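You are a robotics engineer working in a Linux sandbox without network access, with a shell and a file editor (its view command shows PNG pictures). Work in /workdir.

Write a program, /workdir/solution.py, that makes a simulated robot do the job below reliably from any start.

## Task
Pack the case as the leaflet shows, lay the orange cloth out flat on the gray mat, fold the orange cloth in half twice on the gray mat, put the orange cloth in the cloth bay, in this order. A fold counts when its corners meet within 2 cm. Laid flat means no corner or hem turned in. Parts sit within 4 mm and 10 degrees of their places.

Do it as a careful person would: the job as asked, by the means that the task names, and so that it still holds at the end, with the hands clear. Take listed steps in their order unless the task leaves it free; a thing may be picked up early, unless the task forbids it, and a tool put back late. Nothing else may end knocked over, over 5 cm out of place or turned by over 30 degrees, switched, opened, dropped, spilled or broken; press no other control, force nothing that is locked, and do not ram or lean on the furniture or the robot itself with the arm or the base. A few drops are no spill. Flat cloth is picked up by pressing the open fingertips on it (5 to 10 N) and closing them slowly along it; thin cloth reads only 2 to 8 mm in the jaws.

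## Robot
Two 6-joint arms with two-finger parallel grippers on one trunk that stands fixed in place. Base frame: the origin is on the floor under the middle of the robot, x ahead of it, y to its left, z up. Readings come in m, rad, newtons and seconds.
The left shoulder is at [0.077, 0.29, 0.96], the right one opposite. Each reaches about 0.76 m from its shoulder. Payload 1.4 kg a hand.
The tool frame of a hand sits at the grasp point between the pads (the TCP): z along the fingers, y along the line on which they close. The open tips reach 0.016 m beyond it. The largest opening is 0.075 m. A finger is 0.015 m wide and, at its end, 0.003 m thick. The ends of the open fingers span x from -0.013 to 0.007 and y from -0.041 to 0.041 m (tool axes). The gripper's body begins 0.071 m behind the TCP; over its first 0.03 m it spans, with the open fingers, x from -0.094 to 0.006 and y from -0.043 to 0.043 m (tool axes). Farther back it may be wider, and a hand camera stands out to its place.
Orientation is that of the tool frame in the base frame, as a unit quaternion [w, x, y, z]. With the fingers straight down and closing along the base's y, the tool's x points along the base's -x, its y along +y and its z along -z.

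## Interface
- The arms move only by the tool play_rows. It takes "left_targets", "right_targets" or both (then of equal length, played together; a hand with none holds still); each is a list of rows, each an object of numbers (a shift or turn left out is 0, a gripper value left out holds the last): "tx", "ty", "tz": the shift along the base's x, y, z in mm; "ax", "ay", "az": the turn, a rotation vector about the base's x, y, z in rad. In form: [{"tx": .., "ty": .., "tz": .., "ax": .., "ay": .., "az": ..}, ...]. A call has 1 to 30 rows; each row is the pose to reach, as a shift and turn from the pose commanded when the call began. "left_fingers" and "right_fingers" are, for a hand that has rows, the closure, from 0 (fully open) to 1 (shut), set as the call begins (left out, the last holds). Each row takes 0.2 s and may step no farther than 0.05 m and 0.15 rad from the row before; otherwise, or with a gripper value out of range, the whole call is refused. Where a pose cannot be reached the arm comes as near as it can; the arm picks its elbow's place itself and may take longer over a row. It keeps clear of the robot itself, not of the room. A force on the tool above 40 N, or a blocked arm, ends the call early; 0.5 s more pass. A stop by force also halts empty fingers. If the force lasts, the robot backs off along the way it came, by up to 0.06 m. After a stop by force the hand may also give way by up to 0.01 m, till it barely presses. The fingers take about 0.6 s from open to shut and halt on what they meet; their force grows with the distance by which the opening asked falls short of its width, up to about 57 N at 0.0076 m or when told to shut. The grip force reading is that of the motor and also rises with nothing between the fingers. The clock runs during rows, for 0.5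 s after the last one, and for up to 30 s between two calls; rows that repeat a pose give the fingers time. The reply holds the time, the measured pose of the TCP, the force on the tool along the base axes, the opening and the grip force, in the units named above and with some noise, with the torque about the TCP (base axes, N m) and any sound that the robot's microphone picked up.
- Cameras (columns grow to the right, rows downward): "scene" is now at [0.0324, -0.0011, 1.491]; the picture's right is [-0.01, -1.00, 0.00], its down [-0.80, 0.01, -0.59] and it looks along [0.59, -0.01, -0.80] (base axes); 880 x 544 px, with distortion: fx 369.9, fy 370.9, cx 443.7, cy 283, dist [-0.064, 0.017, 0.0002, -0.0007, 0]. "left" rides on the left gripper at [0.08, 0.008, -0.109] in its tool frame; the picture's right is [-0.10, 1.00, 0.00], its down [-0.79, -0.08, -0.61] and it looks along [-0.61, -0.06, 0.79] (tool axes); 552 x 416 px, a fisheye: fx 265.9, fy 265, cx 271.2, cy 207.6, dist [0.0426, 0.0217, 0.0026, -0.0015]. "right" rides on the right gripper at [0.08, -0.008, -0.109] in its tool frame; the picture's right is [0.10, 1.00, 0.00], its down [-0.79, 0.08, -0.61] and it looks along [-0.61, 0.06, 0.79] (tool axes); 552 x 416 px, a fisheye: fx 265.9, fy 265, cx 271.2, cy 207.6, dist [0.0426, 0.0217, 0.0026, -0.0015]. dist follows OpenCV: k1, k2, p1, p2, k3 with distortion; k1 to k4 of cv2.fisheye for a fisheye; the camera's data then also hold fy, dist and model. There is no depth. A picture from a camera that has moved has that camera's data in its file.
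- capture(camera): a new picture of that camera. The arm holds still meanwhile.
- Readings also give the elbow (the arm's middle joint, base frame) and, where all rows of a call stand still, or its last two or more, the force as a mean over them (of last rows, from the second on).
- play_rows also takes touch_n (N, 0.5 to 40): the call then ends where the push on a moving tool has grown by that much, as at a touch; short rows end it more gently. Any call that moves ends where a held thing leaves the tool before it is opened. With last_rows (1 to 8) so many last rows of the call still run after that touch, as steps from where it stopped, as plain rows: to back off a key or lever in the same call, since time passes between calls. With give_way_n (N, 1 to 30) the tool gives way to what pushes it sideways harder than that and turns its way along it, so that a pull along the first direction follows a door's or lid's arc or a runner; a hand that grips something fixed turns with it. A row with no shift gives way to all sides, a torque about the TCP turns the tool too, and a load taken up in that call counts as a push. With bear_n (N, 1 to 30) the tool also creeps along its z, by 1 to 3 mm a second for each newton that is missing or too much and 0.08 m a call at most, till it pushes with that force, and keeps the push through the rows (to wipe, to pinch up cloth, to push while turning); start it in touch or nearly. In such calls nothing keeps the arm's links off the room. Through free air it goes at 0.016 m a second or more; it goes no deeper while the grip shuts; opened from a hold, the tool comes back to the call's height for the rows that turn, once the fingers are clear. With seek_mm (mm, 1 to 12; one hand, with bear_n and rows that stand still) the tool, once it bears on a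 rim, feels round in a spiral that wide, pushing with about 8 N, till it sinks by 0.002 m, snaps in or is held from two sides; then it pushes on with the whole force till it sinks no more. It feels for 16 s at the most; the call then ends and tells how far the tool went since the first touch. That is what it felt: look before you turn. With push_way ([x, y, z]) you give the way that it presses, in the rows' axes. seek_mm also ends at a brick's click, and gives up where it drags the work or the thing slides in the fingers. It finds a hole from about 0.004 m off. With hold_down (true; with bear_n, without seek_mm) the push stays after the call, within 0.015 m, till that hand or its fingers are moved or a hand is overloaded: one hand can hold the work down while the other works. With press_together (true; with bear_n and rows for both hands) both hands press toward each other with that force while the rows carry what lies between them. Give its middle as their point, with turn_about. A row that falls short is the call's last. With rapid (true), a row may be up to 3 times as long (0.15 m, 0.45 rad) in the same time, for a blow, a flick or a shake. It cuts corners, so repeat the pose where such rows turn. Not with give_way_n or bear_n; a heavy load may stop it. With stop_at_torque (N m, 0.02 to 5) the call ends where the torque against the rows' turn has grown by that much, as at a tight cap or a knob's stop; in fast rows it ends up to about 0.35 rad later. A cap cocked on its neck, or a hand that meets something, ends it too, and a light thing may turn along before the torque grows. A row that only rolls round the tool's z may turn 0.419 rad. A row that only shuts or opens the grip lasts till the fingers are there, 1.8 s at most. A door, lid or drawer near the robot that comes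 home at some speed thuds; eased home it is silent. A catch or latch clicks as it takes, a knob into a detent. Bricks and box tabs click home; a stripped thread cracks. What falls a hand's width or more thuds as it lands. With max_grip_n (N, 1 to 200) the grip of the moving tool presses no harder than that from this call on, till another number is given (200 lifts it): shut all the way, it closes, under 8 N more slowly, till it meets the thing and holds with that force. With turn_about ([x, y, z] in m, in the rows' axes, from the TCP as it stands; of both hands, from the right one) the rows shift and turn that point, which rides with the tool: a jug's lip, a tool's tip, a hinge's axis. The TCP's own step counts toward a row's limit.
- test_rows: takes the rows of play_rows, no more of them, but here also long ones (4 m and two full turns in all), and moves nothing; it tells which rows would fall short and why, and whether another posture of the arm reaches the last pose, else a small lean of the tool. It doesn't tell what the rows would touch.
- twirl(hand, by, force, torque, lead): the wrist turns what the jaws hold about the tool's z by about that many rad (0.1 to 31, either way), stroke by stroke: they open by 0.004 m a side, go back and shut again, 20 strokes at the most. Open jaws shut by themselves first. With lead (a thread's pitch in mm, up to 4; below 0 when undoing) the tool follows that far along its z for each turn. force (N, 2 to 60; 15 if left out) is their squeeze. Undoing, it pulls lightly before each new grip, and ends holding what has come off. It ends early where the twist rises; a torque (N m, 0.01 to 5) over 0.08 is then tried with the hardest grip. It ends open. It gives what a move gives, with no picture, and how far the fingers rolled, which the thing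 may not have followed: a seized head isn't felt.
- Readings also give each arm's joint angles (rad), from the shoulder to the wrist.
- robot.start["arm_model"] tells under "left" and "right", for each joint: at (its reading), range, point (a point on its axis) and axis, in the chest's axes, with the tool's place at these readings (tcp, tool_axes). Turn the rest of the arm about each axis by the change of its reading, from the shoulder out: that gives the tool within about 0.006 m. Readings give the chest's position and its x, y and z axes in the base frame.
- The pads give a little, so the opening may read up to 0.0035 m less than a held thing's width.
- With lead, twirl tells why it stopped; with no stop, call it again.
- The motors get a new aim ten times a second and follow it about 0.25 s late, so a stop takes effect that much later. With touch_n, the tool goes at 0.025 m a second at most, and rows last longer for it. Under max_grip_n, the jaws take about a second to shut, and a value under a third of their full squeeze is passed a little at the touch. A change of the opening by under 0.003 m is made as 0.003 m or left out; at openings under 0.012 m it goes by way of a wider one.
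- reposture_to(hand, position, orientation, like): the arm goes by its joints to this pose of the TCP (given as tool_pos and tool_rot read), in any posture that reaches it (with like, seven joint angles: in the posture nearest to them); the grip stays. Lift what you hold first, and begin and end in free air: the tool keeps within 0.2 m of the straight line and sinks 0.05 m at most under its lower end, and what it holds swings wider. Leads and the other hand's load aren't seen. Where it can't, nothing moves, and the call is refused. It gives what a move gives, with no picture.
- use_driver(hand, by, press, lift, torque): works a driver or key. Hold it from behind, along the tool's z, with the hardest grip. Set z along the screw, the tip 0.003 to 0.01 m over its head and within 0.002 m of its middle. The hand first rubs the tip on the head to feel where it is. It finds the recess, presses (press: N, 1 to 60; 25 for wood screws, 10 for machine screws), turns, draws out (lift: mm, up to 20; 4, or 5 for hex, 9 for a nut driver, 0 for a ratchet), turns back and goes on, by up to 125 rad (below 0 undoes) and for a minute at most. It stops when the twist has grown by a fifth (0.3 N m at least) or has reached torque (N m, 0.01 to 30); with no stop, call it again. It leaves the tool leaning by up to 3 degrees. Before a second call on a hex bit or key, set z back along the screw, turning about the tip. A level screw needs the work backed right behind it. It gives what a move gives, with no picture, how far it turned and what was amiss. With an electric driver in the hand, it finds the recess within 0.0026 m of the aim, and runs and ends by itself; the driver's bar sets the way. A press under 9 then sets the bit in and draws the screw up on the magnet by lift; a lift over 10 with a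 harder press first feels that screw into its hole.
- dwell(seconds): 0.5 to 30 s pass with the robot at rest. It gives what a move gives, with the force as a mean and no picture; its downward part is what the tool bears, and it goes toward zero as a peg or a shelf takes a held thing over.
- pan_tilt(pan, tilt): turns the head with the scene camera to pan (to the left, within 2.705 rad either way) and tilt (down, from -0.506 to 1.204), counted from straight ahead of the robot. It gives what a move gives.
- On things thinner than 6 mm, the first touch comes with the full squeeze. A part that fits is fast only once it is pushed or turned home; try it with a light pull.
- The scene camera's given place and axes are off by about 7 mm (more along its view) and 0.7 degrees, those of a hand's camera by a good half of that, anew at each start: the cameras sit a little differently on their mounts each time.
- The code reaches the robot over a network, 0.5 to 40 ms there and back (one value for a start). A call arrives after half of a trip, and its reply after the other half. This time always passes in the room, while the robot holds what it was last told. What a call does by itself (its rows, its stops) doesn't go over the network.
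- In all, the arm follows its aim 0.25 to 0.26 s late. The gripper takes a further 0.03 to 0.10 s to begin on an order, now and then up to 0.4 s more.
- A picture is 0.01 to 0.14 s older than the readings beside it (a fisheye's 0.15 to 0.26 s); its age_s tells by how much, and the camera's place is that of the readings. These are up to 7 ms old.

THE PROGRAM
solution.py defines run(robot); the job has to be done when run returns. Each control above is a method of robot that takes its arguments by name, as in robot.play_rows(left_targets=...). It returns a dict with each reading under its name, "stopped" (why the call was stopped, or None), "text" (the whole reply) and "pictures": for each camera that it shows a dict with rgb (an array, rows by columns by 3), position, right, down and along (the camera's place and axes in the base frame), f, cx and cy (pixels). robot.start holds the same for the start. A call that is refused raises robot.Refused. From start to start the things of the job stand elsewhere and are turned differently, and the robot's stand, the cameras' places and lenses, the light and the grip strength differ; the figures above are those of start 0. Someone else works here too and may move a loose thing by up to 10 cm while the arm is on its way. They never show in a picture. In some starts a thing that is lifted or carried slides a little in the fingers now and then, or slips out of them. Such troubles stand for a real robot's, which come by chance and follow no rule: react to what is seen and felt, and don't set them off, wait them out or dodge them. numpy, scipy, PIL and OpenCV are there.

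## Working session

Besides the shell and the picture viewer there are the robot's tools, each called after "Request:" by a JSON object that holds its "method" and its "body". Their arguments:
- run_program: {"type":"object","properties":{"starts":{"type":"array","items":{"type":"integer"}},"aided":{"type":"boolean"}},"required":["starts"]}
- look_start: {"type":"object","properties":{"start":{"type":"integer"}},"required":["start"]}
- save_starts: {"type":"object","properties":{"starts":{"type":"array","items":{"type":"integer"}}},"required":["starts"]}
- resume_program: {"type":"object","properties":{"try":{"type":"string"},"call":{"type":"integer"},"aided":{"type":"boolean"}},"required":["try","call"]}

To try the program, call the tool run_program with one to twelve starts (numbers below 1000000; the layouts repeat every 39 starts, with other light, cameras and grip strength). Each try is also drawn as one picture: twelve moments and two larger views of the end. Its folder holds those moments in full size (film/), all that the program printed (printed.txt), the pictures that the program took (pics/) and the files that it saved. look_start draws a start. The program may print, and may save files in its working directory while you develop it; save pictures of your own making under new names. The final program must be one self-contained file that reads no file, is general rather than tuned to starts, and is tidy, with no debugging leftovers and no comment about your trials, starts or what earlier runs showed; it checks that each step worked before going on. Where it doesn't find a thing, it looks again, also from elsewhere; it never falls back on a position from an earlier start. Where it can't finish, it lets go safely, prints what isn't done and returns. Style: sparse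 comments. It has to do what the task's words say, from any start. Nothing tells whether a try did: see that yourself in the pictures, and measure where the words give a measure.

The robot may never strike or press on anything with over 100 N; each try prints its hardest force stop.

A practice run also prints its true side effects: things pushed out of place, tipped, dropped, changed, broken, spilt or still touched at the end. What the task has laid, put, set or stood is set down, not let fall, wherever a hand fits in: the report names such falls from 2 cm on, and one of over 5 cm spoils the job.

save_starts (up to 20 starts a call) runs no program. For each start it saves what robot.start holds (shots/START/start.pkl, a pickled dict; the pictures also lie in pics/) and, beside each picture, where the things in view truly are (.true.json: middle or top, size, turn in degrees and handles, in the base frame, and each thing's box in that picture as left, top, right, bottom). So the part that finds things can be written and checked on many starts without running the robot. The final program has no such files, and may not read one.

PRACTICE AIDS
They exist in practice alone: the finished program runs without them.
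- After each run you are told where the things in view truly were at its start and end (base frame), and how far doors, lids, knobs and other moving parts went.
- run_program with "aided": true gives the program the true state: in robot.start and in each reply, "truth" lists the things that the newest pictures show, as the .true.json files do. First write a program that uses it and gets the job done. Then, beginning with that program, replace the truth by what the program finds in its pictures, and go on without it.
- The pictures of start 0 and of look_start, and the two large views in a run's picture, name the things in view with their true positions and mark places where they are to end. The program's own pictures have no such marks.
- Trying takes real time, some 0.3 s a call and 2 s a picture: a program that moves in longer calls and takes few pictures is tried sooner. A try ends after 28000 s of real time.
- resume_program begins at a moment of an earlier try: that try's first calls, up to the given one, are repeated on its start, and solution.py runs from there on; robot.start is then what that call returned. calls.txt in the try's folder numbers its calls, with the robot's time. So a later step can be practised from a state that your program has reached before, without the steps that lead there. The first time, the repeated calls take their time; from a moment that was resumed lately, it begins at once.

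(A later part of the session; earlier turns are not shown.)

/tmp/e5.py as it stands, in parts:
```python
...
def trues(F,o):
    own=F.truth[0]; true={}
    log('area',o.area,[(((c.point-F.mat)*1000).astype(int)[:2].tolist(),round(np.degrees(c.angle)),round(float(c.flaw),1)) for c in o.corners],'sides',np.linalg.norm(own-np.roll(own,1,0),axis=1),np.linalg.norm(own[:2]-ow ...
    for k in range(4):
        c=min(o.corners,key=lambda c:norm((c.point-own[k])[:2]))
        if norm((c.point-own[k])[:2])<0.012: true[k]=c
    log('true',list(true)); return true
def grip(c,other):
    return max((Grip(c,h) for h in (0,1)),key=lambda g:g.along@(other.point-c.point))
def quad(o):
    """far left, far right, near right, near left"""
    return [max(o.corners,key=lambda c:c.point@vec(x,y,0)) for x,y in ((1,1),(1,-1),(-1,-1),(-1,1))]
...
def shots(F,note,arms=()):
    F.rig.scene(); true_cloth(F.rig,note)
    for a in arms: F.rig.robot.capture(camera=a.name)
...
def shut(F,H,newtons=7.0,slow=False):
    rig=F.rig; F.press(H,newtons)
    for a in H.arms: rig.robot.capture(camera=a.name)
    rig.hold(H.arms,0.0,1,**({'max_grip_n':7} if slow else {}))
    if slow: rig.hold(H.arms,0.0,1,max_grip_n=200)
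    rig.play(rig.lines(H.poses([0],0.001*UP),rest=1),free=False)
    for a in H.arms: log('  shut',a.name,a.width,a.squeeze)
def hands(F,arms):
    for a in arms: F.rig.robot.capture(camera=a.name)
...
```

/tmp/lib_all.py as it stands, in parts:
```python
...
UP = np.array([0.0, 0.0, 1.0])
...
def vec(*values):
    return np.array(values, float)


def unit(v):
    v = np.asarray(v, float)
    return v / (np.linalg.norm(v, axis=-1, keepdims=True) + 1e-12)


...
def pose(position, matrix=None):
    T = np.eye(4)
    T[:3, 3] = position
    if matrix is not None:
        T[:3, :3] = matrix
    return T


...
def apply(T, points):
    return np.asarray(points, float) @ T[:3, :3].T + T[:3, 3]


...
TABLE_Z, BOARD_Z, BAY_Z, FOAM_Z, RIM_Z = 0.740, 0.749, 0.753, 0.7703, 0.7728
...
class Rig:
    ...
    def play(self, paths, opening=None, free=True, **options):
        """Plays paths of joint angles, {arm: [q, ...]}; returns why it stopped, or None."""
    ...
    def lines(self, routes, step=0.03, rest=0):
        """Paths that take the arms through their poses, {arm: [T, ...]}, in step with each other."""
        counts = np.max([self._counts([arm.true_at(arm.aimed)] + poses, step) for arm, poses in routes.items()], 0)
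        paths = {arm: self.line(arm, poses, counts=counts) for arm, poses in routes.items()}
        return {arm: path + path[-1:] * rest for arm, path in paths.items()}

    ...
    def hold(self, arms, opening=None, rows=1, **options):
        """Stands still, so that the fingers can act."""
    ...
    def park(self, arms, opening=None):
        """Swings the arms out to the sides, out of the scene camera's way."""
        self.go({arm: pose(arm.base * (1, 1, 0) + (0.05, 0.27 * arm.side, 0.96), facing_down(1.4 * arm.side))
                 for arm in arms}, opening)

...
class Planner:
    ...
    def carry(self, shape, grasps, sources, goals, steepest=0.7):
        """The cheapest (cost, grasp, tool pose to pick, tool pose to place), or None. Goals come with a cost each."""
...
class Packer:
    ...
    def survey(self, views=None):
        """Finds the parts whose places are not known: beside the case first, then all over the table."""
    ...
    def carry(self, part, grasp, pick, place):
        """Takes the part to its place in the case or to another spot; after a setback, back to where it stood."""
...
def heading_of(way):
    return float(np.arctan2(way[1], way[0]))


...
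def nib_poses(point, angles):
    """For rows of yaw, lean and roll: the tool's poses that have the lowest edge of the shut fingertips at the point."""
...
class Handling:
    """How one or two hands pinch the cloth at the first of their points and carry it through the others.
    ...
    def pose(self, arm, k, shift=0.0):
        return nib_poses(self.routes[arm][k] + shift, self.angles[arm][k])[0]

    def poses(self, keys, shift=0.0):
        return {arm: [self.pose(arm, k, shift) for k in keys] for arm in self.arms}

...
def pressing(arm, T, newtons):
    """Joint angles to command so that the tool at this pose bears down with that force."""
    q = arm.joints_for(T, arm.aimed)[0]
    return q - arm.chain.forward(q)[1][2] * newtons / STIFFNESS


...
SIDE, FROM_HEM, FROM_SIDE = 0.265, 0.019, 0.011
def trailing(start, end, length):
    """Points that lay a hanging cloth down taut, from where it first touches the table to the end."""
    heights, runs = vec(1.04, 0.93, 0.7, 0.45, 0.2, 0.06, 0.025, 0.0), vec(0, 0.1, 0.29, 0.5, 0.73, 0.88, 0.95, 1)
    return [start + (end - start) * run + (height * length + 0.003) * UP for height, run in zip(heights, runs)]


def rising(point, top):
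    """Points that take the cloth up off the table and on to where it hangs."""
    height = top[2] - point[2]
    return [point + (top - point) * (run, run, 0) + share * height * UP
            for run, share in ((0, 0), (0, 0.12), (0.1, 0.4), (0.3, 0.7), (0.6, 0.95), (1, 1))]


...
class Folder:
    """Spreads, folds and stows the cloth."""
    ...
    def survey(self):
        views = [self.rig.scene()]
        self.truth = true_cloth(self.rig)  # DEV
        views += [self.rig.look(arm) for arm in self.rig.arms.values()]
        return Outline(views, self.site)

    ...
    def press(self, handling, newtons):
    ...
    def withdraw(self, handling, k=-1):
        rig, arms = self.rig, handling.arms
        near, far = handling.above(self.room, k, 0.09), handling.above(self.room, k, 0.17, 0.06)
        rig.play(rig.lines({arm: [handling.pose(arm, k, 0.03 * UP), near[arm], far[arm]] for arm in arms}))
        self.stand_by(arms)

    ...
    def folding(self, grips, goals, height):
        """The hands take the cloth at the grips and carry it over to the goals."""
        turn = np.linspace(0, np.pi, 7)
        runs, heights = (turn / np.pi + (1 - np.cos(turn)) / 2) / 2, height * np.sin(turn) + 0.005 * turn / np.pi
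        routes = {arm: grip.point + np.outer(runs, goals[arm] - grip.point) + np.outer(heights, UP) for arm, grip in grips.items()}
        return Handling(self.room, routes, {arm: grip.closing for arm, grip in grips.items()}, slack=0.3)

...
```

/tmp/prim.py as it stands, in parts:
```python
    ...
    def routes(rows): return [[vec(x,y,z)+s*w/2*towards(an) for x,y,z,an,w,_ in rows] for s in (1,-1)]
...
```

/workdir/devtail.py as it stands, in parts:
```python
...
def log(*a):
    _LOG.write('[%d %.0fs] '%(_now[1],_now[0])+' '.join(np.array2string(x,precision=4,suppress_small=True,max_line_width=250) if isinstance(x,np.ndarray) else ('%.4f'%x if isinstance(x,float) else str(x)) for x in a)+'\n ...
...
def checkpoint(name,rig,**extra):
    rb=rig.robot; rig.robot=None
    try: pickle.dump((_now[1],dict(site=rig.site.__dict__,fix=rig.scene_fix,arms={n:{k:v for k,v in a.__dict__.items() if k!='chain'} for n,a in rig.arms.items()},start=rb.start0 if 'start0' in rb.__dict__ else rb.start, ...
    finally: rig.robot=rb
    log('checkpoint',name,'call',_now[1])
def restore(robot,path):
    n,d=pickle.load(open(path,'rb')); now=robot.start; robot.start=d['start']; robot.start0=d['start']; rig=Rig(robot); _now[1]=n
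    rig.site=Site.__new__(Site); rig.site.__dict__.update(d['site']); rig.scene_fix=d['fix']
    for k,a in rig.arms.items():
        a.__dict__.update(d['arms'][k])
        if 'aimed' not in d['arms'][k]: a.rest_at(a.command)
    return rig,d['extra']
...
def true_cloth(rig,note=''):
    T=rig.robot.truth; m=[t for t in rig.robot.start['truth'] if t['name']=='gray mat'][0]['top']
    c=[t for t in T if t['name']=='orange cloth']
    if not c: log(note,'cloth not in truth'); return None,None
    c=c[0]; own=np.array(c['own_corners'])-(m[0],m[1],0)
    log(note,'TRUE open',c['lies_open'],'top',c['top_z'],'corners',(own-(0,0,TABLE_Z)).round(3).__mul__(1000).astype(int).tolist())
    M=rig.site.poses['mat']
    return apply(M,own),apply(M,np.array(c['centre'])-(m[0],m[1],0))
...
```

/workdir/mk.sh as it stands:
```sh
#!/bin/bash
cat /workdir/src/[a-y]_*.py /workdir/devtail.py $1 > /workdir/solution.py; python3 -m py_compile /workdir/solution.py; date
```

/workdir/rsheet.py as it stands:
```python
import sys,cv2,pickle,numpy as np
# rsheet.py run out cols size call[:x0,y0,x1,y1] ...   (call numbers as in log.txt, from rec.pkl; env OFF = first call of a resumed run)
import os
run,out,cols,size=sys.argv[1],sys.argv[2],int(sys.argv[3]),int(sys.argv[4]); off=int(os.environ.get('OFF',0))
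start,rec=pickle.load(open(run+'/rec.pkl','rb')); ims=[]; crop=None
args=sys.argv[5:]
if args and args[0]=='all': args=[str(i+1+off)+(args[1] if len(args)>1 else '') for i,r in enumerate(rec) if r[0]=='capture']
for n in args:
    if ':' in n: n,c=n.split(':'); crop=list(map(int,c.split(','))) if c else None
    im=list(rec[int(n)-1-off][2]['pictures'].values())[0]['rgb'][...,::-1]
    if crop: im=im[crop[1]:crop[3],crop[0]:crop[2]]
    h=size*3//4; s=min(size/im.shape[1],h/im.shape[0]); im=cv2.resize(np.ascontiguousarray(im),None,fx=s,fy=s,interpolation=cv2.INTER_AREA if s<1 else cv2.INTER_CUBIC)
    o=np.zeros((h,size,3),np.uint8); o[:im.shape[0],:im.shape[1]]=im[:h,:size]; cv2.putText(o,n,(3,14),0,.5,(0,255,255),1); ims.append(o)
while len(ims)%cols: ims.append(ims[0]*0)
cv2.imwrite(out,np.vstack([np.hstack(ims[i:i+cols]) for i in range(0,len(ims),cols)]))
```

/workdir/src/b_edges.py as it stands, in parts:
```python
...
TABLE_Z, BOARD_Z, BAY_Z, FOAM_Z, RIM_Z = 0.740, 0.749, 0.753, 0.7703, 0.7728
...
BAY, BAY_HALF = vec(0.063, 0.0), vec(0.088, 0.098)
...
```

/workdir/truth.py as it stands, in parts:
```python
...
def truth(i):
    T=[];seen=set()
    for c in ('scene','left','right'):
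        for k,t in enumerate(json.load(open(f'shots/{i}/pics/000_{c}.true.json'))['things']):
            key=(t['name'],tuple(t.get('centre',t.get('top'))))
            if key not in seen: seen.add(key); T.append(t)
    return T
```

```bash
cd /workdir; for r in runs/020* runs/021*; do echo $r; grep -v -e carried $r/log.txt | cut -c1-170; done
```

```text
runs/020_start7
[89 0s]  TRUE open 0.9800 top 0.7450 corners [[118, 160, 1], [114, -104, 1], [-149, -99, 1], [-148, 168, 1]]
[91 0s] area 0.0688 [([-147, -101], 84, 0.5), ([114, -103], 88, 0.6), ([115, 160], 87, 0.3), ([-149, 167], 87, 0.6)] sides [0.2661 0.264  0.263  0.267 ] [0.372  0.3777]
[91 0s] true [0, 1, 2, 3]
[91 0s] pinch [('left', [116, 149], [1.55, 0.0, 0.0], [1.55, 0.0, 0.0], np.float64(0.0)), ('right', [111, -92], [1.55, 0.3, 0.0], [1.55, 0.15, 0.0], np.float64(0.0))] cos
[97 180s]   pressed left miss [-0.9  0.5 -1.3  8.1  3.7  3.8] F [ 1.5 -0.4 10.4]
[97 180s]   pressed right miss [-2.1  0.7 -1.9 -1.4  9.4 -5.8] F [ 3.3  1.5 11.3]
[101 182s]   shut left 0.0000 41.1000
[101 182s]   shut right 0.0016 57.1000
[102 182s] pinched TRUE open 0.9600 top 0.7530 corners [[122, 159, 0], [104, -101, 3], [-141, -102, 1], [-141, 165, 1]]
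[106 185s] top TRUE open 0.7500 top 0.8200 corners [[115, 102, 1], [-18, -103, 70], [-159, -98, 1], [-133, 167, 1]]
[110 188s] arrived TRUE open 0.5800 top 0.7670 corners [[68, 16, 1], [-146, -99, 7], [-169, -99, 1], [-126, 167, 1]]
[114 189s] opened TRUE open 0.5900 top 0.7660 corners [[69, 15, 1], [-146, -100, 9], [-169, -98, 1], [-126, 167, 1]]
[119 197s]  TRUE open 0.5900 top 0.7660 corners [[69, 15, 1], [-146, -100, 9], [-169, -98, 1], [-126, 167, 1]]
[121 197s] area 0.0411 [([-166, -98], 90, 0.3), ([-36, -120], 92, 0.5), ([68, 16], 89, 0.2), ([-127, 165], 89, 0.5)] sides [0.2472 0.244  0.0244 0.2685] [0.2635 0.2679]
[121 197s] true [0, 2, 3]
[121 197s] pinch [('left', [-31, 86], [-0.34, 0.0, 0.0], [-0.34, 0.0, 0.0], np.float64(0.0)), ('right', [-101, -109], [2.7, 0.0, 0.0], [2.7, -0.15, 0.0], np.float64(0.0))
[127 207s]   pressed left miss [-2.   0.5 -0.   5.6  5.9 -2.7] F [-0.9 -0.4 10.7]
[127 207s]   pressed right miss [-2.  -0.4 -0.5  2.9  5.2 -3. ] F [-1.1 -1.  12.5]
[131 213s]   shut left 0.0021 9.5000
[131 213s]   shut right 0.0016 56.8000
[132 213s] pinched TRUE open 0.5300 top 0.7660 corners [[58, 15, 1], [-134, -109, 12], [-170, -102, 1], [-124, 162, 2]]
[136 215s] top TRUE open 0.4500 top 0.8100 corners [[57, 17, 1], [-131, -82, 68], [-169, -102, 1], [-82, 144, 1]]
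[140 215s] wall 219.1182
runs/021_start7
[89 0s]  TRUE open 0.9800 top 0.7450 corners [[118, 160, 1], [114, -104, 1], [-149, -99, 1], [-148, 168, 1]]
[91 0s] area 0.0688 [([-147, -101], 84, 0.5), ([114, -103], 88, 0.6), ([115, 160], 87, 0.3), ([-149, 166], 87, 0.5)] sides [0.2661 0.264  0.263  0.267 ] [0.372  0.3777]
[91 0s] true [0, 1, 2, 3]
[91 0s] pinch [('left', [106, 150], [1.55, 0.0, 0.0], [1.55, 0.0, 0.0], np.float64(0.0)), ('right', [120, -92], [1.55, 0.3, 0.0], [1.55, 0.15, 0.0], np.float64(0.0))] cos
[97 180s]   pressed left miss [-1.   0.3 -1.3  5.7  4.1  0.3] F [ 0.7 -0.4 10.1]
[97 180s]   pressed right miss [-1.9 -0.1 -2.3 -0.9  9.2 -2.5] F [ 4.1  1.9 11.4]
[101 182s]   shut left 0.0016 57.1000
[101 182s]   shut right 0.0000 43.9000
[102 182s] pinched TRUE open 0.9600 top 0.7520 corners [[103, 160, 1], [117, -100, 1], [-148, -96, 1], [-140, 171, 1]]
[106 184s] top TRUE open 0.7400 top 0.8220 corners [[-16, 166, 72], [107, -36, 1], [-146, -97, 1], [-140, 171, 1]]
[110 187s] arrived TRUE open 0.5900 top 0.7590 corners [[-146, 171, 4], [58, 31, 1], [-144, -95, 1], [-169, 170, 3]]
[114 188s] opened TRUE open 0.5900 top 0.7580 corners [[-146, 174, 5], [58, 31, 1], [-144, -95, 1], [-169, 170, 2]]
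[119 196s]  TRUE open 0.5900 top 0.7590 corners [[-146, 174, 10], [58, 31, 1], [-144, -95, 1], [-169, 170, 2]]
[121 196s] area 0.0411 [([-142, -97], 83, 0.6), ([58, 30], 90, 0.5), ([-42, 181], 86, 0.5), ([-170, 167], 92, 0.7)] sides [0.0247 0.2493 0.2381 0.2662] [0.2692 0.2662]
[121 196s] true [1, 2, 3]
[121 196s] pinch [('left', [-103, 166], [0.3, -0.15, 0.0], [0.45, -0.15, 0.0], np.float64(0.0)), ('right', [-48, -12], [0.3, 0.0, 0.0], [0.3, 0.15, -0.25], np.float64(0.0
[127 207s]   pressed left miss [ 0.5  0.8  1.1  6.9 -2.6  0.3] F [ 1.7  0.7 18.9]
[127 207s]   pressed right miss [-1.9 -0.4 -1.9 -2.4  3.4 -2.4] F [ 0.4 -1.  19.4]
[131 213s]   shut left 0.0016 56.6000
[131 213s]   shut right 0.0016 17.0000
[132 213s] pinched TRUE open 0.5400 top 0.7700 corners [[-144, 169, 11], [52, 27, 1], [-138, -95, 1], [-165, 169, 1]]
[136 215s] top TRUE open 0.4700 top 0.8150 corners [[-135, 145, 75], [32, 4, 1], [-126, -93, 1], [-166, 170, 1]]
[140 215s] wall 186.3706
```

```bash
cd /workdir; OFF=88 python3 rsheet.py runs/020_start7 v/a1.png 8 240 98:176,110,376,260 103 107 115 99 104 108 116 128 133 137 137: 129:176,110,376,260 134 138 138:; OFF=88 python3 rsheet.py runs/021_start7 v/a2.png 8 240 98:176,110,376,260 103 107 115 99 104 108 116 128 133 137 137: 129:176,110,376,260 134 138 138:; python3 -c "
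import cv2,numpy as np
cv2.imwrite('v/a.png',np.vstack([cv2.imread('v/a1.png'),cv2.imread('v/a2.png')]))"
```

```text
(no output)
```

View /workdir/v/a.png

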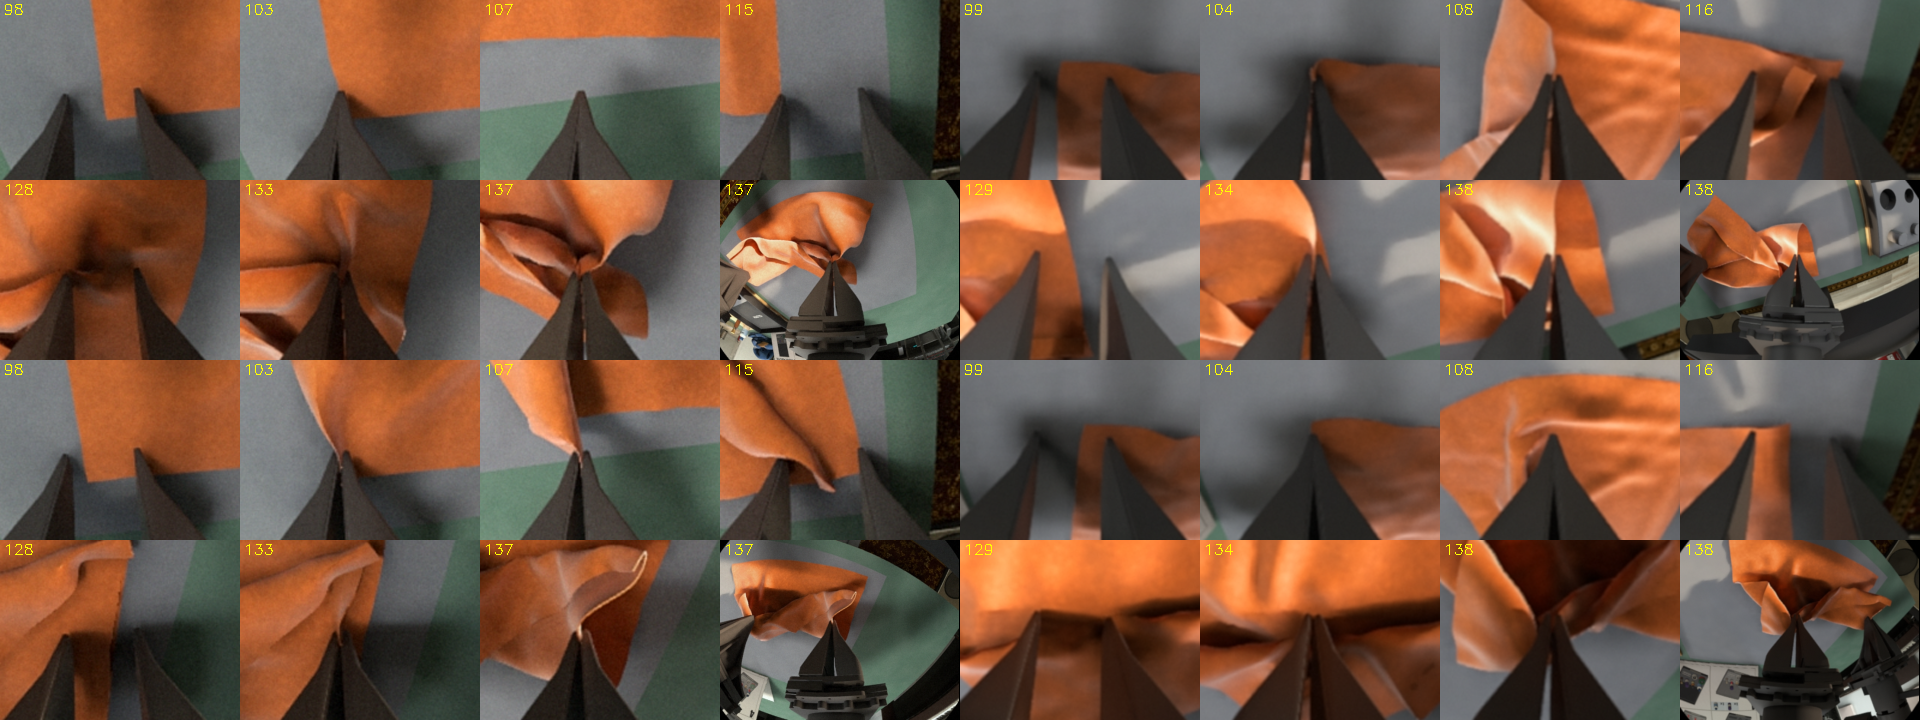

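```bash
cd /workdir; cat >> /tmp/common.py <<'E'
def rolled(H,arm,into,roll):
    """outer finger lower"""
    T=H.pose(arm,0); s=np.sign(T[:3,1]@into)
    for sg in (1,-1):
        A=H.angles[arm][0]+(0,0,sg*roll); R=nib_poses(vec(0,0,0),A)[0][:3,:3]
        if (s*R[2,1])*np.sign(roll)>0 or roll==0: H.angles[arm][0]=A; return
def plough(F,H,into,run,steps,newtons=7.0):
    rig=F.rig; J=H.opening; F.press(H,newtons); hands(F,H.arms)
    for k in range(1,steps+1):
        rig.play({a:[pressing(a,H.pose(a,0,into[a]*run[a]*k/steps-0.002*UP),newtons)] for a in H.arms},J*(1-k/steps),free=False)
        if k==steps//2: hands(F,H.arms)
    for a in H.arms: H.routes[a]=H.routes[a]+into[a]*run[a]
    rig.play(rig.lines(H.poses([0],0.001*UP),rest=1),free=False)
    for a in H.arms: log('  shut',a.name,a.width,a.squeeze)
E
cat > /tmp/x.py <<'E'
def experiment(robot):
    rig,_=restore(robot,'/workdir/runs/017_start7/cp_s4.pkl'); F=Folder(rig); L,R=rig.left,rig.right
    o=F.survey(); trues(F,o); fl,fr,nr,nl=quad(o)
    grips={L:grip(fl,fr),R:grip(fr,fl)}; ends={L:grip(nl,nr),R:grip(nr,nl)}
    for a,g in grips.items(): g.point=g.point+(0.022-0.015-FROM_HEM)*g.into
    H=F.folding(grips,{a:g.point+(0.014-FROM_HEM)*g.into for a,g in ends.items()},0.07)
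    shut(F,H); shots(F,'pinched'); F.carry(H,range(1,7),0.02); shots(F,'arrived',H.arms)
    rig.hold(H.arms,0.034,1); shots(F,'opened',H.arms); F.withdraw(H)
    o=F.survey(); trues(F,o); checkpoint('f1',rig)
    for J,run,roll in ((0.036,{L:0.018,R:0.018},{L:0.05,R:0.0}),(0.05,{L:0.0,R:0.025},{L:0.05,R:0.08})):
        own=F.truth[0]; into={L:unit((own[2]-own[3])*(1,1,0))}; into[R]=-into[L]; ax=np.cross(UP,into[L])
        pts={a:own[k]*(1,1,0)+TABLE_Z*UP+(J/2-0.004)*into[a]+0.03*ax for a,k in ((L,3),(R,2))}
        H=Handling(F.room,{a:[p,p+0.05*UP+0.02*into[a]] for a,p in pts.items()},{a:heading_of(into[a]) for a in pts},opening=J,slack=0.15)
        for a in pts: rolled(H,a,into[a],roll[a])
        plough(F,H,into,run,4); shots(F,'pinched',H.arms); F.carry(H,[1],0.02); shots(F,'top',H.arms)
        F.carry(H,[0],0.02); rig.play({a:[pressing(a,H.pose(a,0,-0.004*UP),3)]*2 for a in H.arms},free=False)
        for k in (1,2): rig.play({a:[pressing(a,H.pose(a,0,-into[a]*run[a]*k/2-0.002*UP),3)] for a in H.arms},(J+0.01)*k/2,free=False)
        rig.play(rig.lines(H.poses([0],0.06*UP)),free=False); shots(F,'down',H.arms); F.truth=true_cloth(rig)
E
cat /tmp/common.py /tmp/x.py > /tmp/e5.py; ./mk.sh /tmp/e5.py
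```

```text
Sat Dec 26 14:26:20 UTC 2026
```

Request:
{"method": "resume_program", "body": {"try": "runs/017_start7", "call": 88, "aided": true}}

```text
start 7: the program ran to its end; ended at 238 s after 87 calls; force stops 0; side effects: none; picture: runs/022_start7/film.png
truly, at the start (base frame, m): splicing block middle [0.474, -0.631, 0.755], turned 26.0 degrees; leader roll middle [0.389, -0.611, 0.748], turned 139.0 degrees; leader roll middle [0.383, -0.499, 0.757], turned -84.0 degrees; splicing roll middle [0.292, -0.558, 0.753], turned -172.0 degrees; head brush middle [0.461, -0.47, 0.784], turned 12.0 degrees; oil bottle middle [0.252, -0.619, 0.777], turned -132.0 degrees; head cleaner bottle middle [0.519, -0.488, 0.787], turned -111.0 degrees; swab tube middle [0.355, -0.419, 0.788], turned 50.0 degrees; orange cloth middle [0.414, 0.115, 0.757], its own corners [[0.416, 0.23, 0.741], [0.421, 0.134, 0.741], [0.478, 0.009, 0.741], [0.332, 0.11, 0.741]], 27% lying open; gray mat top [0.395, 0.04, 0.74], turned -90.0 degrees; cloth bay top [0.458, -0.282, 0.753], turned -90.0 degrees; case board middle [0.395, -0.36, 0.744], turned -90.0 degrees; tape care case middle [0.395, -0.282, 0.774], turned -90.0 degrees
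truly, at the end (base frame, m): splicing block middle [0.474, -0.631, 0.755], turned 26.0 degrees; leader roll middle [0.389, -0.611, 0.748], turned 139.0 degrees; splicing roll middle [0.292, -0.558, 0.753], turned -172.0 degrees; oil bottle middle [0.252, -0.619, 0.777], turned -132.0 degrees; head cleaner bottle middle [0.519, -0.488, 0.787], turned -111.0 degrees; orange cloth middle [0.3, 0.091, 0.745], its own corners [[0.26, 0.194, 0.757], [0.251, -0.026, 0.758], [0.267, -0.032, 0.741], [0.251, 0.192, 0.743]], 41% lying open; gray mat top [0.395, 0.04, 0.74], turned -90.0 degrees; cloth bay top [0.458, -0.282, 0.753], turned -90.0 degrees; tape care case middle [0.395, -0.282, 0.774], turned -90.0 degrees; case board middle [0.395, -0.36, 0.744], turned -90.0 degrees; case leaflet middle [0.683, -0.161, 0.873], turned -87.0 degrees
```

```bash
cd /workdir; for r in runs/022*; do echo $r; grep -v -e carried $r/log.txt | cut -c1-170; done; python3 - <<'E'
import pickle
s,rec=pickle.load(open('/workdir/runs/022_start7/rec.pkl','rb'))
print([(i+89,r[1]['camera'][0]) for i,r in enumerate(rec) if r[0]=='capture'])
E
```

```text
runs/022_start7
[89 0s]  TRUE open 0.9800 top 0.7450 corners [[118, 160, 1], [114, -104, 1], [-149, -99, 1], [-148, 168, 1]]
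[91 0s] area 0.0688 [([-147, -101], 84, 0.5), ([114, -103], 88, 0.6), ([115, 160], 87, 0.3), ([-149, 166], 87, 0.5)] sides [0.2661 0.264  0.263  0.267 ] [0.372  0.3777]
[91 0s] true [0, 1, 2, 3]
[91 0s] pinch [('left', [108, 150], [1.55, 0.0, 0.0], [1.55, 0.0, 0.0], np.float64(0.0)), ('right', [108, -92], [1.55, 0.15, 0.0], [1.55, 0.15, 0.0], np.float64(0.0))] co
[97 179s]   pressed left miss [-0.4  0.1 -1.3  5.   0.7  3.4] F [-3.1 -0.1 10.2]
[97 179s]   pressed right miss [-1.4  0.5 -2.5  1.1  5.9 -5.5] F [ 0.1 -0.3 11.2]
[101 181s]   shut left 0.0016 57.1000
[101 181s]   shut right 0.0016 57.1000
[102 181s] pinched TRUE open 0.9500 top 0.7550 corners [[105, 160, 1], [105, -101, 5], [-141, -102, 1], [-140, 166, 1]]
[104 186s] arrived TRUE open 0.4700 top 0.7540 corners [[-135, 170, 3], [-133, -97, 4], [-142, -101, 1], [-157, 165, 4]]
[108 187s] opened TRUE open 0.4800 top 0.7520 corners [[-141, 169, 11], [-140, -97, 12], [-142, -100, 1], [-157, 165, 2]]
[113 195s]  TRUE open 0.4900 top 0.7520 corners [[-142, 168, 12], [-140, -97, 12], [-142, -100, 1], [-157, 165, 2]]
[115 195s] area 0.0341 [([-141, -102], 86, 0.5), ([-17, -98], 86, 0.5), ([-29, 171], 91, 0.2), ([-157, 163], 96, 0.9)] sides [0.0183 0.265  0.0116 0.2654] [0.2682 0.2627]
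[115 195s] true [1, 2, 3]
[115 195s] checkpoint f1 call 115
[115 195s] pinch [('left', [-128, 150], [0.07, -0.15, 0.05], [0.07, -0.15, 0.0], np.float64(0.0)), ('right', [-111, -85], [0.07, 0.0, 0.0], [0.07, 0.0, 0.0], np.float64(0
[121 205s]   pressed left miss [ 1.   1.   1.   7.9 -6.6 -4.4] F [ 0.6  0.1 11.9]
[121 205s]   pressed right miss [-0.4  1.4 -0.5 -1.7 -2.1 -0.4] F [-0.5  0.2 10.6]
[130 210s]   shut left 0.0023 56.6000
[130 210s]   shut right 0.0023 57.1000
[131 210s] pinched TRUE open 0.4200 top 0.7630 corners [[-141, 138, 20], [-128, -84, 23], [-129, -81, 11], [-150, 138, 13]]
[135 212s] top TRUE open 0.3600 top 0.8100 corners [[-132, 116, 65], [-127, -61, 70], [-128, -61, 56], [-140, 117, 57]]
[143 218s] down TRUE open 0.4500 top 0.7630 corners [[-140, 149, 13], [-142, -91, 15], [-134, -89, 5], [-154, 144, 5]]
[145 218s]  TRUE open 0.4500 top 0.7630 corners [[-140, 149, 13], [-142, -91, 15], [-134, -89, 5], [-154, 144, 5]]
[145 218s] pinch [('left', [-124, 123], [0.1, -0.15, 0.05], [0.25, -0.3, 0.0], np.float64(0.0)), ('right', [-104, -67], [0.1, 0.0, -0.08], [0.1, 0.15, 0.0], np.float64(0.
[151 225s]   pressed left miss [-0.2  1.3  2.4  6.9 -3.3 -1.7] F [-1.4  0.2 13.9]
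[151 225s]   pressed right miss [ 0.4 -1.3  0.3 -4.7 -3.2  0.8] F [ 0.2  0.4 11.2]
[160 230s]   shut left 0.0042 13.7000
[160 230s]   shut right 0.0034 16.1000
[161 230s] pinched TRUE open 0.3800 top 0.7640 corners [[-133, 131, 16], [-146, -66, 15], [-131, -68, 3], [-147, 131, 14]]
[165 232s] top TRUE open 0.3000 top 0.8110 corners [[-121, 111, 62], [-150, -33, 63], [-132, -43, 52], [-135, 109, 62]]
[173 238s] down TRUE open 0.4100 top 0.7660 corners [[-135, 154, 17], [-144, -66, 18], [-128, -72, 1], [-144, 152, 3]]
[175 238s]  TRUE open 0.4100 top 0.7660 corners [[-135, 154, 17], [-144, -66, 18], [-128, -72, 1], [-144, 152, 3]]
[175 238s] wall 322.4584
[(89, 's'), (90, 'l'), (91, 'r'), (94, 'l'), (95, 'r'), (98, 'l'), (99, 'r'), (102, 's'), (104, 's'), (105, 'l'), (106, 'r'), (108, 's'), (109, 'l'), (110, 'r'), (113, 's'), (114, 'l'), (115, 'r'), (118, 'l'), (119, 'r'), (122, 'l'), (123, 'r'), (126, 'l'), (127, 'r'), (131, 's'), (132, 'l'), (133, 'r'), (135, 's'), (136, 'l'), (137, 'r'), (143, 's'), (144, 'l'), (145, 'r'), (148, 'l'), (149, 'r'), (152, 'l'), (153, 'r'), (156, 'l'), (157, 'r'), (161, 's'), (162, 'l'), (163, 'r'), (165, 's'), (166, 'l'), (167, 'r'), (173, 's'), (174, 'l'), (175, 'r')]
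```

```bash
cd /workdir; OFF=88 python3 rsheet.py runs/022_start7 v/a1.png 8 240 105:156,90,396,270 109 122 126 132 136 144 166 106 110 123 127 133 137 145 167; OFF=88 python3 rsheet.py runs/022_start7 v/a2.png 4 480 113:320,240,500,375 135 143 173 114: 115 144 145; python3 -c "
import cv2,numpy as np
cv2.imwrite('v/a.png',np.vstack([cv2.imread('v/a1.png'),cv2.imread('v/a2.png')]))"
```

```text
(no output)
```

View /workdir/v/a.png

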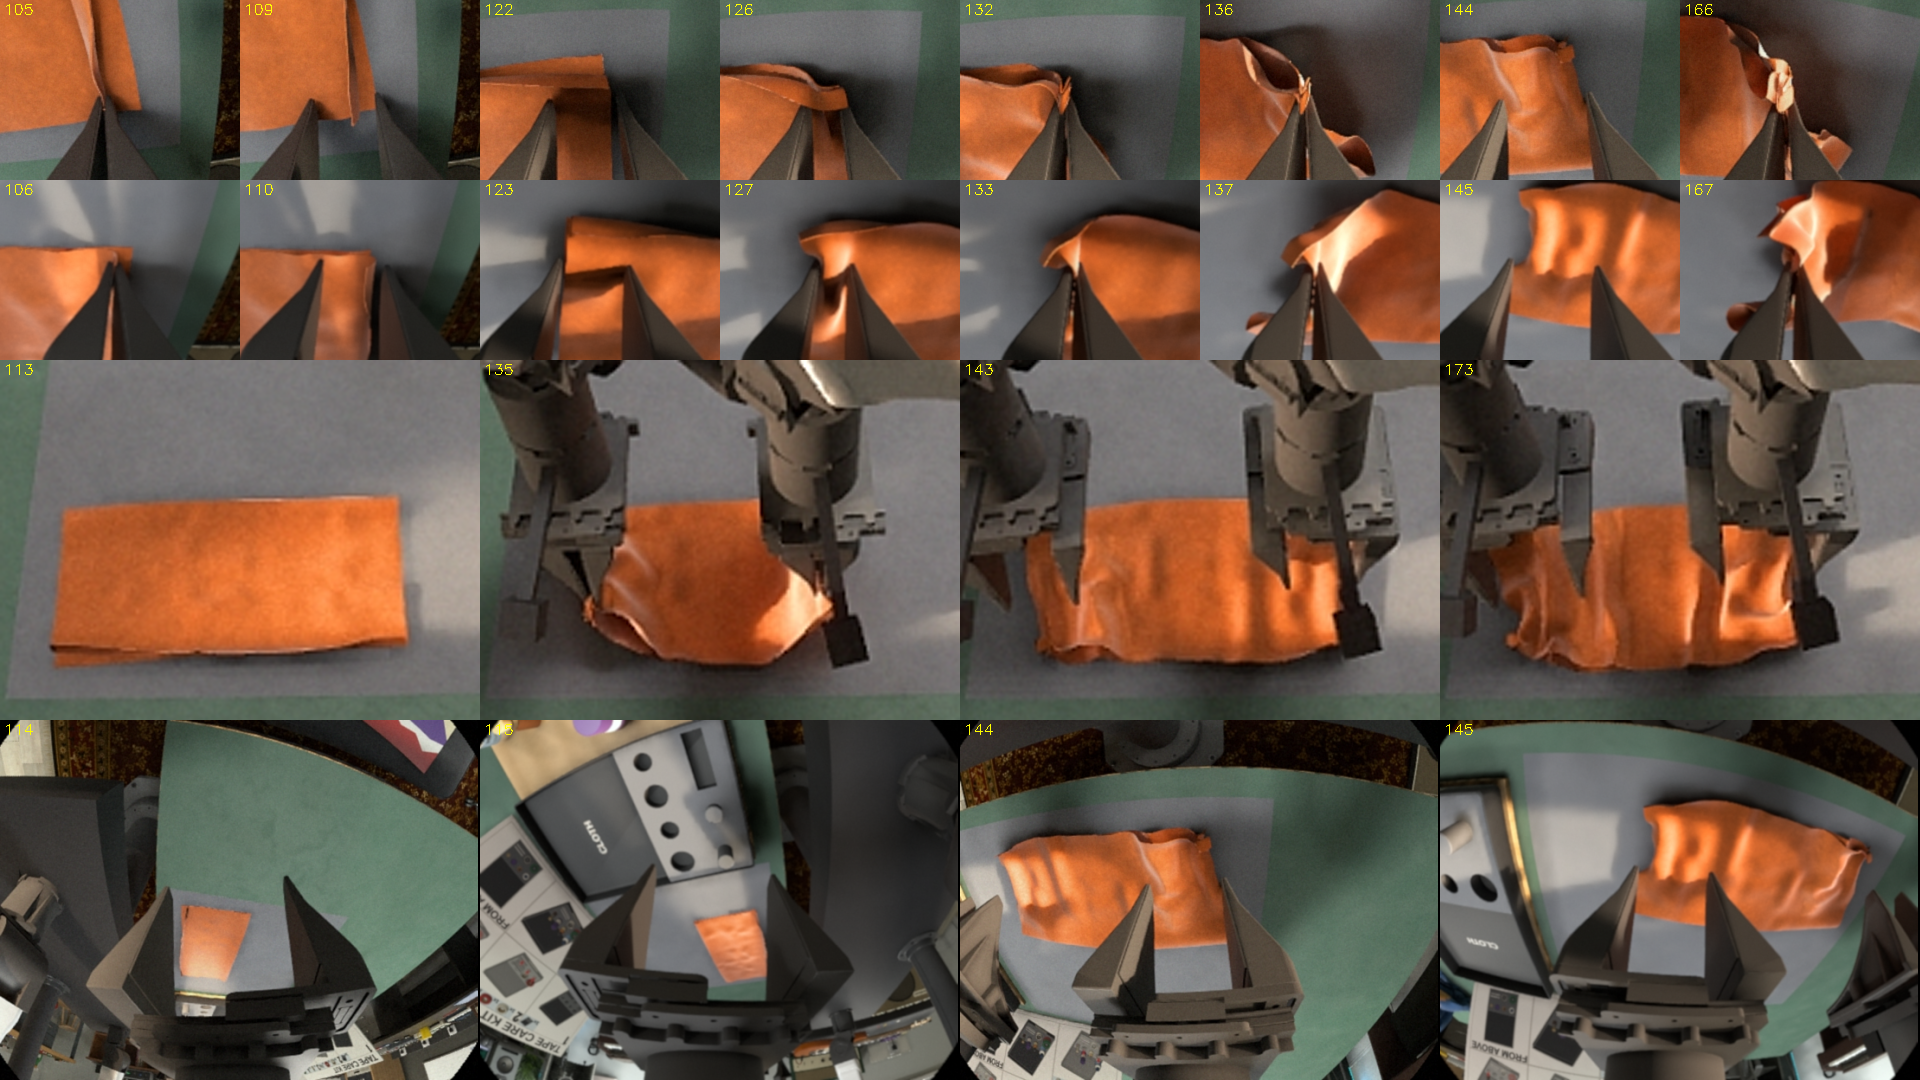

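```bash
cd /workdir
cat >> /tmp/common.py <<'E'
def sweep(F,H,outs,opening,run,lift):
    rig=F.rig; rig.hold(H.arms,opening,1); shots(F,'opened',H.arms)
    rig.play(rig.lines({a:[H.pose(a,-1,lift*UP+s*run*outs[a]) for s in (0.2,0.6,1)] for a in H.arms},0.01,1),free=False); shots(F,'swept',H.arms)
    for a in H.arms: H.routes[a]=H.routes[a]+run*outs[a]
    F.withdraw(H)
def arc(p,q,height,end=0.005):
    runs=vec(0,0.08,0.24,0.42,0.58,0.74,0.9,1); hs=vec(0,0.25,0.62,0.94,1,0.72,0.3,0)
    return p+np.outer(runs,q-p)+np.outer(hs*height+end*runs,UP)
E
cat > /tmp/x.py <<'E'
def experiment(robot):
    rig,_=restore(robot,'/workdir/runs/017_start7/cp_s4.pkl'); F=Folder(rig); L,R=rig.left,rig.right
    o=F.survey(); trues(F,o); fl,fr,nr,nl=quad(o)
    grips={L:grip(fl,fr),R:grip(fr,fl)}; ends={L:grip(nl,nr),R:grip(nr,nl)}
    for a,g in grips.items(): g.point=g.point+(0.022-0.015-FROM_HEM)*g.into
    H=Handling(F.room,{a:arc(g.point,ends[a].point+(0.026-FROM_HEM)*ends[a].into,0.105) for a,g in grips.items()},{a:g.closing for a,g in grips.items()},slack=0.3)
    shut(F,H); shots(F,'pinched'); F.carry(H,range(1,8),0.02); shots(F,'arrived',H.arms)
    sweep(F,H,{a:g.into for a,g in grips.items()},0.02,0.035,0.0)
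    o=F.survey(); trues(F,o); checkpoint('f1',rig)
    fl,fr,nr,nl=quad(o); into=unit(fr.point+nr.point-fl.point-nl.point); J=0.03
    p=(fl.point+nl.point)/2+(J/2-0.004)*into; q=(fr.point+nr.point)/2-(0.016+J/2)*into
    H=Handling(F.room,{L:arc(p,q,0.1,0.008)},{L:heading_of(into)},opening=J,slack=0.15); rolled(H,L,into,0.04)
    plough(F,H,{L:into},{L:J/2},3); shots(F,'pinched',H.arms); F.carry(H,range(1,5),0.02,0); shots(F,'top',H.arms); F.carry(H,range(5,8),0.02); shots(F,'arrived',H.arms)
    sweep(F,H,{L:into},0.02,0.04,0.0)
    o=F.survey(); trues(F,o); checkpoint('f2',rig)
    fl,fr,nr,nl=quad(o); into=-unit(fr.point+nr.point-fl.point-nl.point); J=0.044
    p=(fr.point+nr.point)/2+(J/2-0.004)*into; bay=apply(rig.site.poses['case'],vec(*BAY,BAY_Z)[:3])
    end=bay+vec(0,-0.045,0); start=bay+vec(0,0.075,0)
    route=rising(p,vec(*start[:2],BAY_Z+0.16))[:4]; route[2][2]=TABLE_Z+0.08; route[3]=p+(start-p)*(0.25,0.25,0)+0.17*UP
    route=np.array(route+[start+0.15*UP]+trailing(start,end,0.115))-J/2*into*np.r_[0,np.ones(12)][:,None]
    H=Handling(F.room,{R:route},{R:heading_of(into)},opening=J,slack=0.15); rolled(H,R,into,0.07)
    plough(F,H,{R:into},{R:J/2},4); shots(F,'pinched',H.arms); F.carry(H,range(1,5),0.02,0); shots(F,'top',H.arms); F.carry(H,range(5,13),0.02); shots(F,'arrived',H.arms)
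    for k in (1,2): rig.play({R:[pressing(R,H.pose(R,-1,-into*0.011*k-0.003*UP),3)]},J*k/2,free=False)
    shots(F,'opened',H.arms); rig.play(rig.lines(H.poses([-1],0.08*UP-0.02*into),rest=1)); shots(F,'up',H.arms); rig.park([R]); shots(F,'end')
E
cat /tmp/common.py /tmp/x.py > /tmp/e5.py; grep -n "^BAY\|BAY," src/b_edges.py; ./mk.sh /tmp/e5.py
cat > caps.py <<'E'
import pickle,sys
s,rec=pickle.load(open(sys.argv[1]+'/rec.pkl','rb')); off=int(sys.argv[2]) if len(sys.argv)>2 else 0
print(' '.join('%d%s'%(i+1+off,r[1]['camera'][0]) for i,r in enumerate(rec) if r[0]=='capture'))
E
```

```text
189:BAY, BAY_HALF = vec(0.063, 0.0), vec(0.088, 0.098)
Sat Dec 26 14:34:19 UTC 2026
```

Request:
{"method": "resume_program", "body": {"try": "runs/017_start7", "call": 88, "aided": true}}

```text
start 7: the program ran to its end; ended at 257 s after 90 calls; force stops 0; side effects: none; picture: runs/023_start7/film.png
truly, at the start (base frame, m): splicing block middle [0.474, -0.631, 0.755], turned 26.0 degrees; leader roll middle [0.389, -0.611, 0.748], turned 139.0 degrees; leader roll middle [0.383, -0.499, 0.757], turned -84.0 degrees; splicing roll middle [0.292, -0.558, 0.753], turned -172.0 degrees; head brush middle [0.461, -0.47, 0.784], turned 12.0 degrees; oil bottle middle [0.252, -0.619, 0.777], turned -132.0 degrees; head cleaner bottle middle [0.519, -0.488, 0.787], turned -111.0 degrees; swab tube middle [0.355, -0.419, 0.788], turned 50.0 degrees; orange cloth middle [0.414, 0.115, 0.757], its own corners [[0.416, 0.23, 0.741], [0.421, 0.134, 0.741], [0.478, 0.009, 0.741], [0.332, 0.11, 0.741]], 27% lying open; gray mat top [0.395, 0.04, 0.74], turned -90.0 degrees; cloth bay top [0.458, -0.282, 0.753], turned -90.0 degrees; case board middle [0.395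, -0.36, 0.744], turned -90.0 degrees; tape care case middle [0.395, -0.282, 0.774], turned -90.0 degrees
truly, at the end (base frame, m): splicing block middle [0.474, -0.631, 0.755], turned 26.0 degrees; leader roll middle [0.389, -0.611, 0.748], turned 139.0 degrees; leader roll middle [0.383, -0.499, 0.757], turned -84.0 degrees; splicing roll middle [0.292, -0.558, 0.753], turned -172.0 degrees; head brush middle [0.461, -0.47, 0.784], turned 12.0 degrees; oil bottle middle [0.252, -0.619, 0.777], turned -132.0 degrees; head cleaner bottle middle [0.519, -0.488, 0.787], turned -111.0 degrees; swab tube middle [0.355, -0.419, 0.788], turned 50.0 degrees; orange cloth middle [0.449, -0.28, 0.758], its own corners [[0.392, -0.363, 0.754], [0.386, -0.336, 0.757], [0.367, -0.227, 0.778], [0.387, -0.359, 0.764]], 32% lying open; gray mat top [0.395, 0.04, 0.74], turned -90.0 degrees; cloth bay top [0.458, -0.282, 0.753], turned -90.0 degrees; case board middle [0.395, -0.36, 0.744], turned -90.0 degrees; tape care case middle [0.395, -0.282, 0.774], turned -90.0 degrees
```

```bash
cd /workdir; for r in runs/023*; do echo $r; grep -v -e carried -e pressed $r/log.txt | cut -c1-170; python3 caps.py $r 88; done
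```

```text
runs/023_start7
[89 0s]  TRUE open 0.9800 top 0.7450 corners [[118, 160, 1], [114, -104, 1], [-149, -99, 1], [-148, 168, 1]]
[91 0s] area 0.0688 [([-147, -101], 84, 0.5), ([114, -103], 87, 0.6), ([115, 160], 87, 0.3), ([-149, 166], 87, 0.6)] sides [0.2661 0.264  0.263  0.267 ] [0.372  0.3777]
[91 0s] true [0, 1, 2, 3]
[91 0s] pinch [('left', [108, 150], [1.55, 0.0, 0.0], [1.55, 0.0, 0.0], np.float64(0.0)), ('right', [108, -92], [1.55, 0.15, 0.0], [1.55, 0.15, 0.0], np.float64(0.0))] co
[101 182s]   shut left 0.0016 56.5000
[101 182s]   shut right 0.0016 56.4000
[102 182s] pinched TRUE open 0.9500 top 0.7550 corners [[105, 159, 2], [102, -102, 5], [-143, -100, 1], [-140, 167, 1]]
[104 186s] arrived TRUE open 0.5000 top 0.7530 corners [[-125, 169, 3], [-123, -98, 4], [-144, -99, 1], [-151, 168, 2]]
[108 187s] opened TRUE open 0.4900 top 0.7570 corners [[-125, 166, 17], [-118, -99, 12], [-140, -100, 0], [-151, 168, 1]]
[112 190s] swept TRUE open 0.5000 top 0.7510 corners [[-151, 165, 4], [-155, -96, 2], [-151, -98, 1], [-153, 167, 2]]
[117 198s]  TRUE open 0.4900 top 0.7540 corners [[-144, 166, 12], [-146, -97, 13], [-151, -98, 1], [-153, 167, 2]]
[119 198s] area 0.0348 [([-148, -100], 89, 0.3), ([-15, -102], 90, 0.3), ([-23, 169], 85, 0.6), ([-153, 165], 91, 0.3)] sides [0.0135 0.263  0.013  0.265 ] [0.2643 0.2643
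[119 198s] true [0, 1, 2, 3]
[119 198s] checkpoint f1 call 119
[119 198s] pinch [('left', [-87, 156], [0.02, 0.0, 0.04], [0.02, 0.0, 0.0], np.float64(0.0))] cost 0.0000
[130 212s]   shut left 0.0035 17.1000
[131 212s] pinched TRUE open 0.4700 top 0.7560 corners [[-138, 170, 16], [-144, -92, 13], [-149, -93, 1], [-146, 171, 1]]
[134 214s] top TRUE open 0.2600 top 0.8680 corners [[-139, 19, 128], [-144, -92, 13], [-149, -93, 1], [-108, 56, 92]]
[137 217s] arrived TRUE open 0.2400 top 0.7790 corners [[-134, -86, 39], [-148, -93, 11], [-149, -94, 1], [-124, -47, 23]]
[140 218s] opened TRUE open 0.2400 top 0.7700 corners [[-137, -111, 18], [-148, -93, 11], [-149, -94, 1], [-139, -102, 30]]
[143 220s] swept TRUE open 0.2700 top 0.7580 corners [[-138, -114, 3], [-148, -93, 11], [-150, -94, 1], [-142, -111, 15]]
[147 226s]  TRUE open 0.2700 top 0.7580 corners [[-138, -114, 3], [-148, -93, 11], [-150, -94, 1], [-142, -111, 15]]
[149 226s] area 0.0179 [([-134, -115], 112, 1.6), ([-101, -111], 152, 5.8), ([-75, -106], 160, 8.2), ([-6, -107], 88, 0.3), ([-10, 27], 83, 0.7), ([-146, 20], 91, 0.4)] s
[149 226s] true [0, 3]
[149 226s] checkpoint f2 call 149
[149 226s] pinch [('right', [-71, -93], [0.06, 0.0, -0.07], [0.06, 0.0, 0.25], np.float64(0.0))] cost 0.8154
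[161 240s]   shut right 0.0032 57.5000
[162 240s] pinched TRUE open 0.2300 top 0.7730 corners [[-116, -113, 5], [-135, -98, 9], [-142, -101, 1], [-126, -109, 33]]
[165 244s] top TRUE open 0.1300 top 0.9320 corners [[22, -283, 162], [6, -269, 154], [-30, -229, 48], [6, -279, 172]]
[168 249s] arrived TRUE open 0.2900 top 0.7870 corners [[16, -395, 14], [-1, -373, 20], [-29, -263, 39], [6, -388, 45]]
[172 251s] opened TRUE open 0.3200 top 0.7780 corners [[1, -404, 13], [-7, -378, 18], [-28, -267, 38], [-4, -400, 26]]
[175 253s] up TRUE open 0.3200 top 0.7780 corners [[-3, -403, 14], [-9, -376, 17], [-28, -267, 38], [-8, -399, 24]]
[178 257s] end TRUE open 0.3200 top 0.7780 corners [[-3, -403, 14], [-9, -376, 17], [-28, -267, 38], [-8, -399, 24]]
[178 257s] wall 426.0894
89s 90l 91r 94l 95r 98l 99r 102s 104s 105l 106r 108s 109l 110r 112s 113l 114r 117s 118l 119r 122l 125l 127l 131s 132l 134s 135l 137s 138l 140s 141l 143s 144l 147s 148l 149r 152r 155r 158r 162s 163r 165s 166r 168s 169r 172s 173r 175s 176r 178s
```

```bash
cd /workdir; OFF=88 python3 rsheet.py runs/023_start7 v/a1.png 6 320 109:126,60,426,285 113 110 114 125 132 135 138 141 144 155 163 166:76,30,476,330 169 173 176 117:320,240,500,375 134 137 143 147 165:420,170,680,365 168 178
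```

```text
(no output)
```

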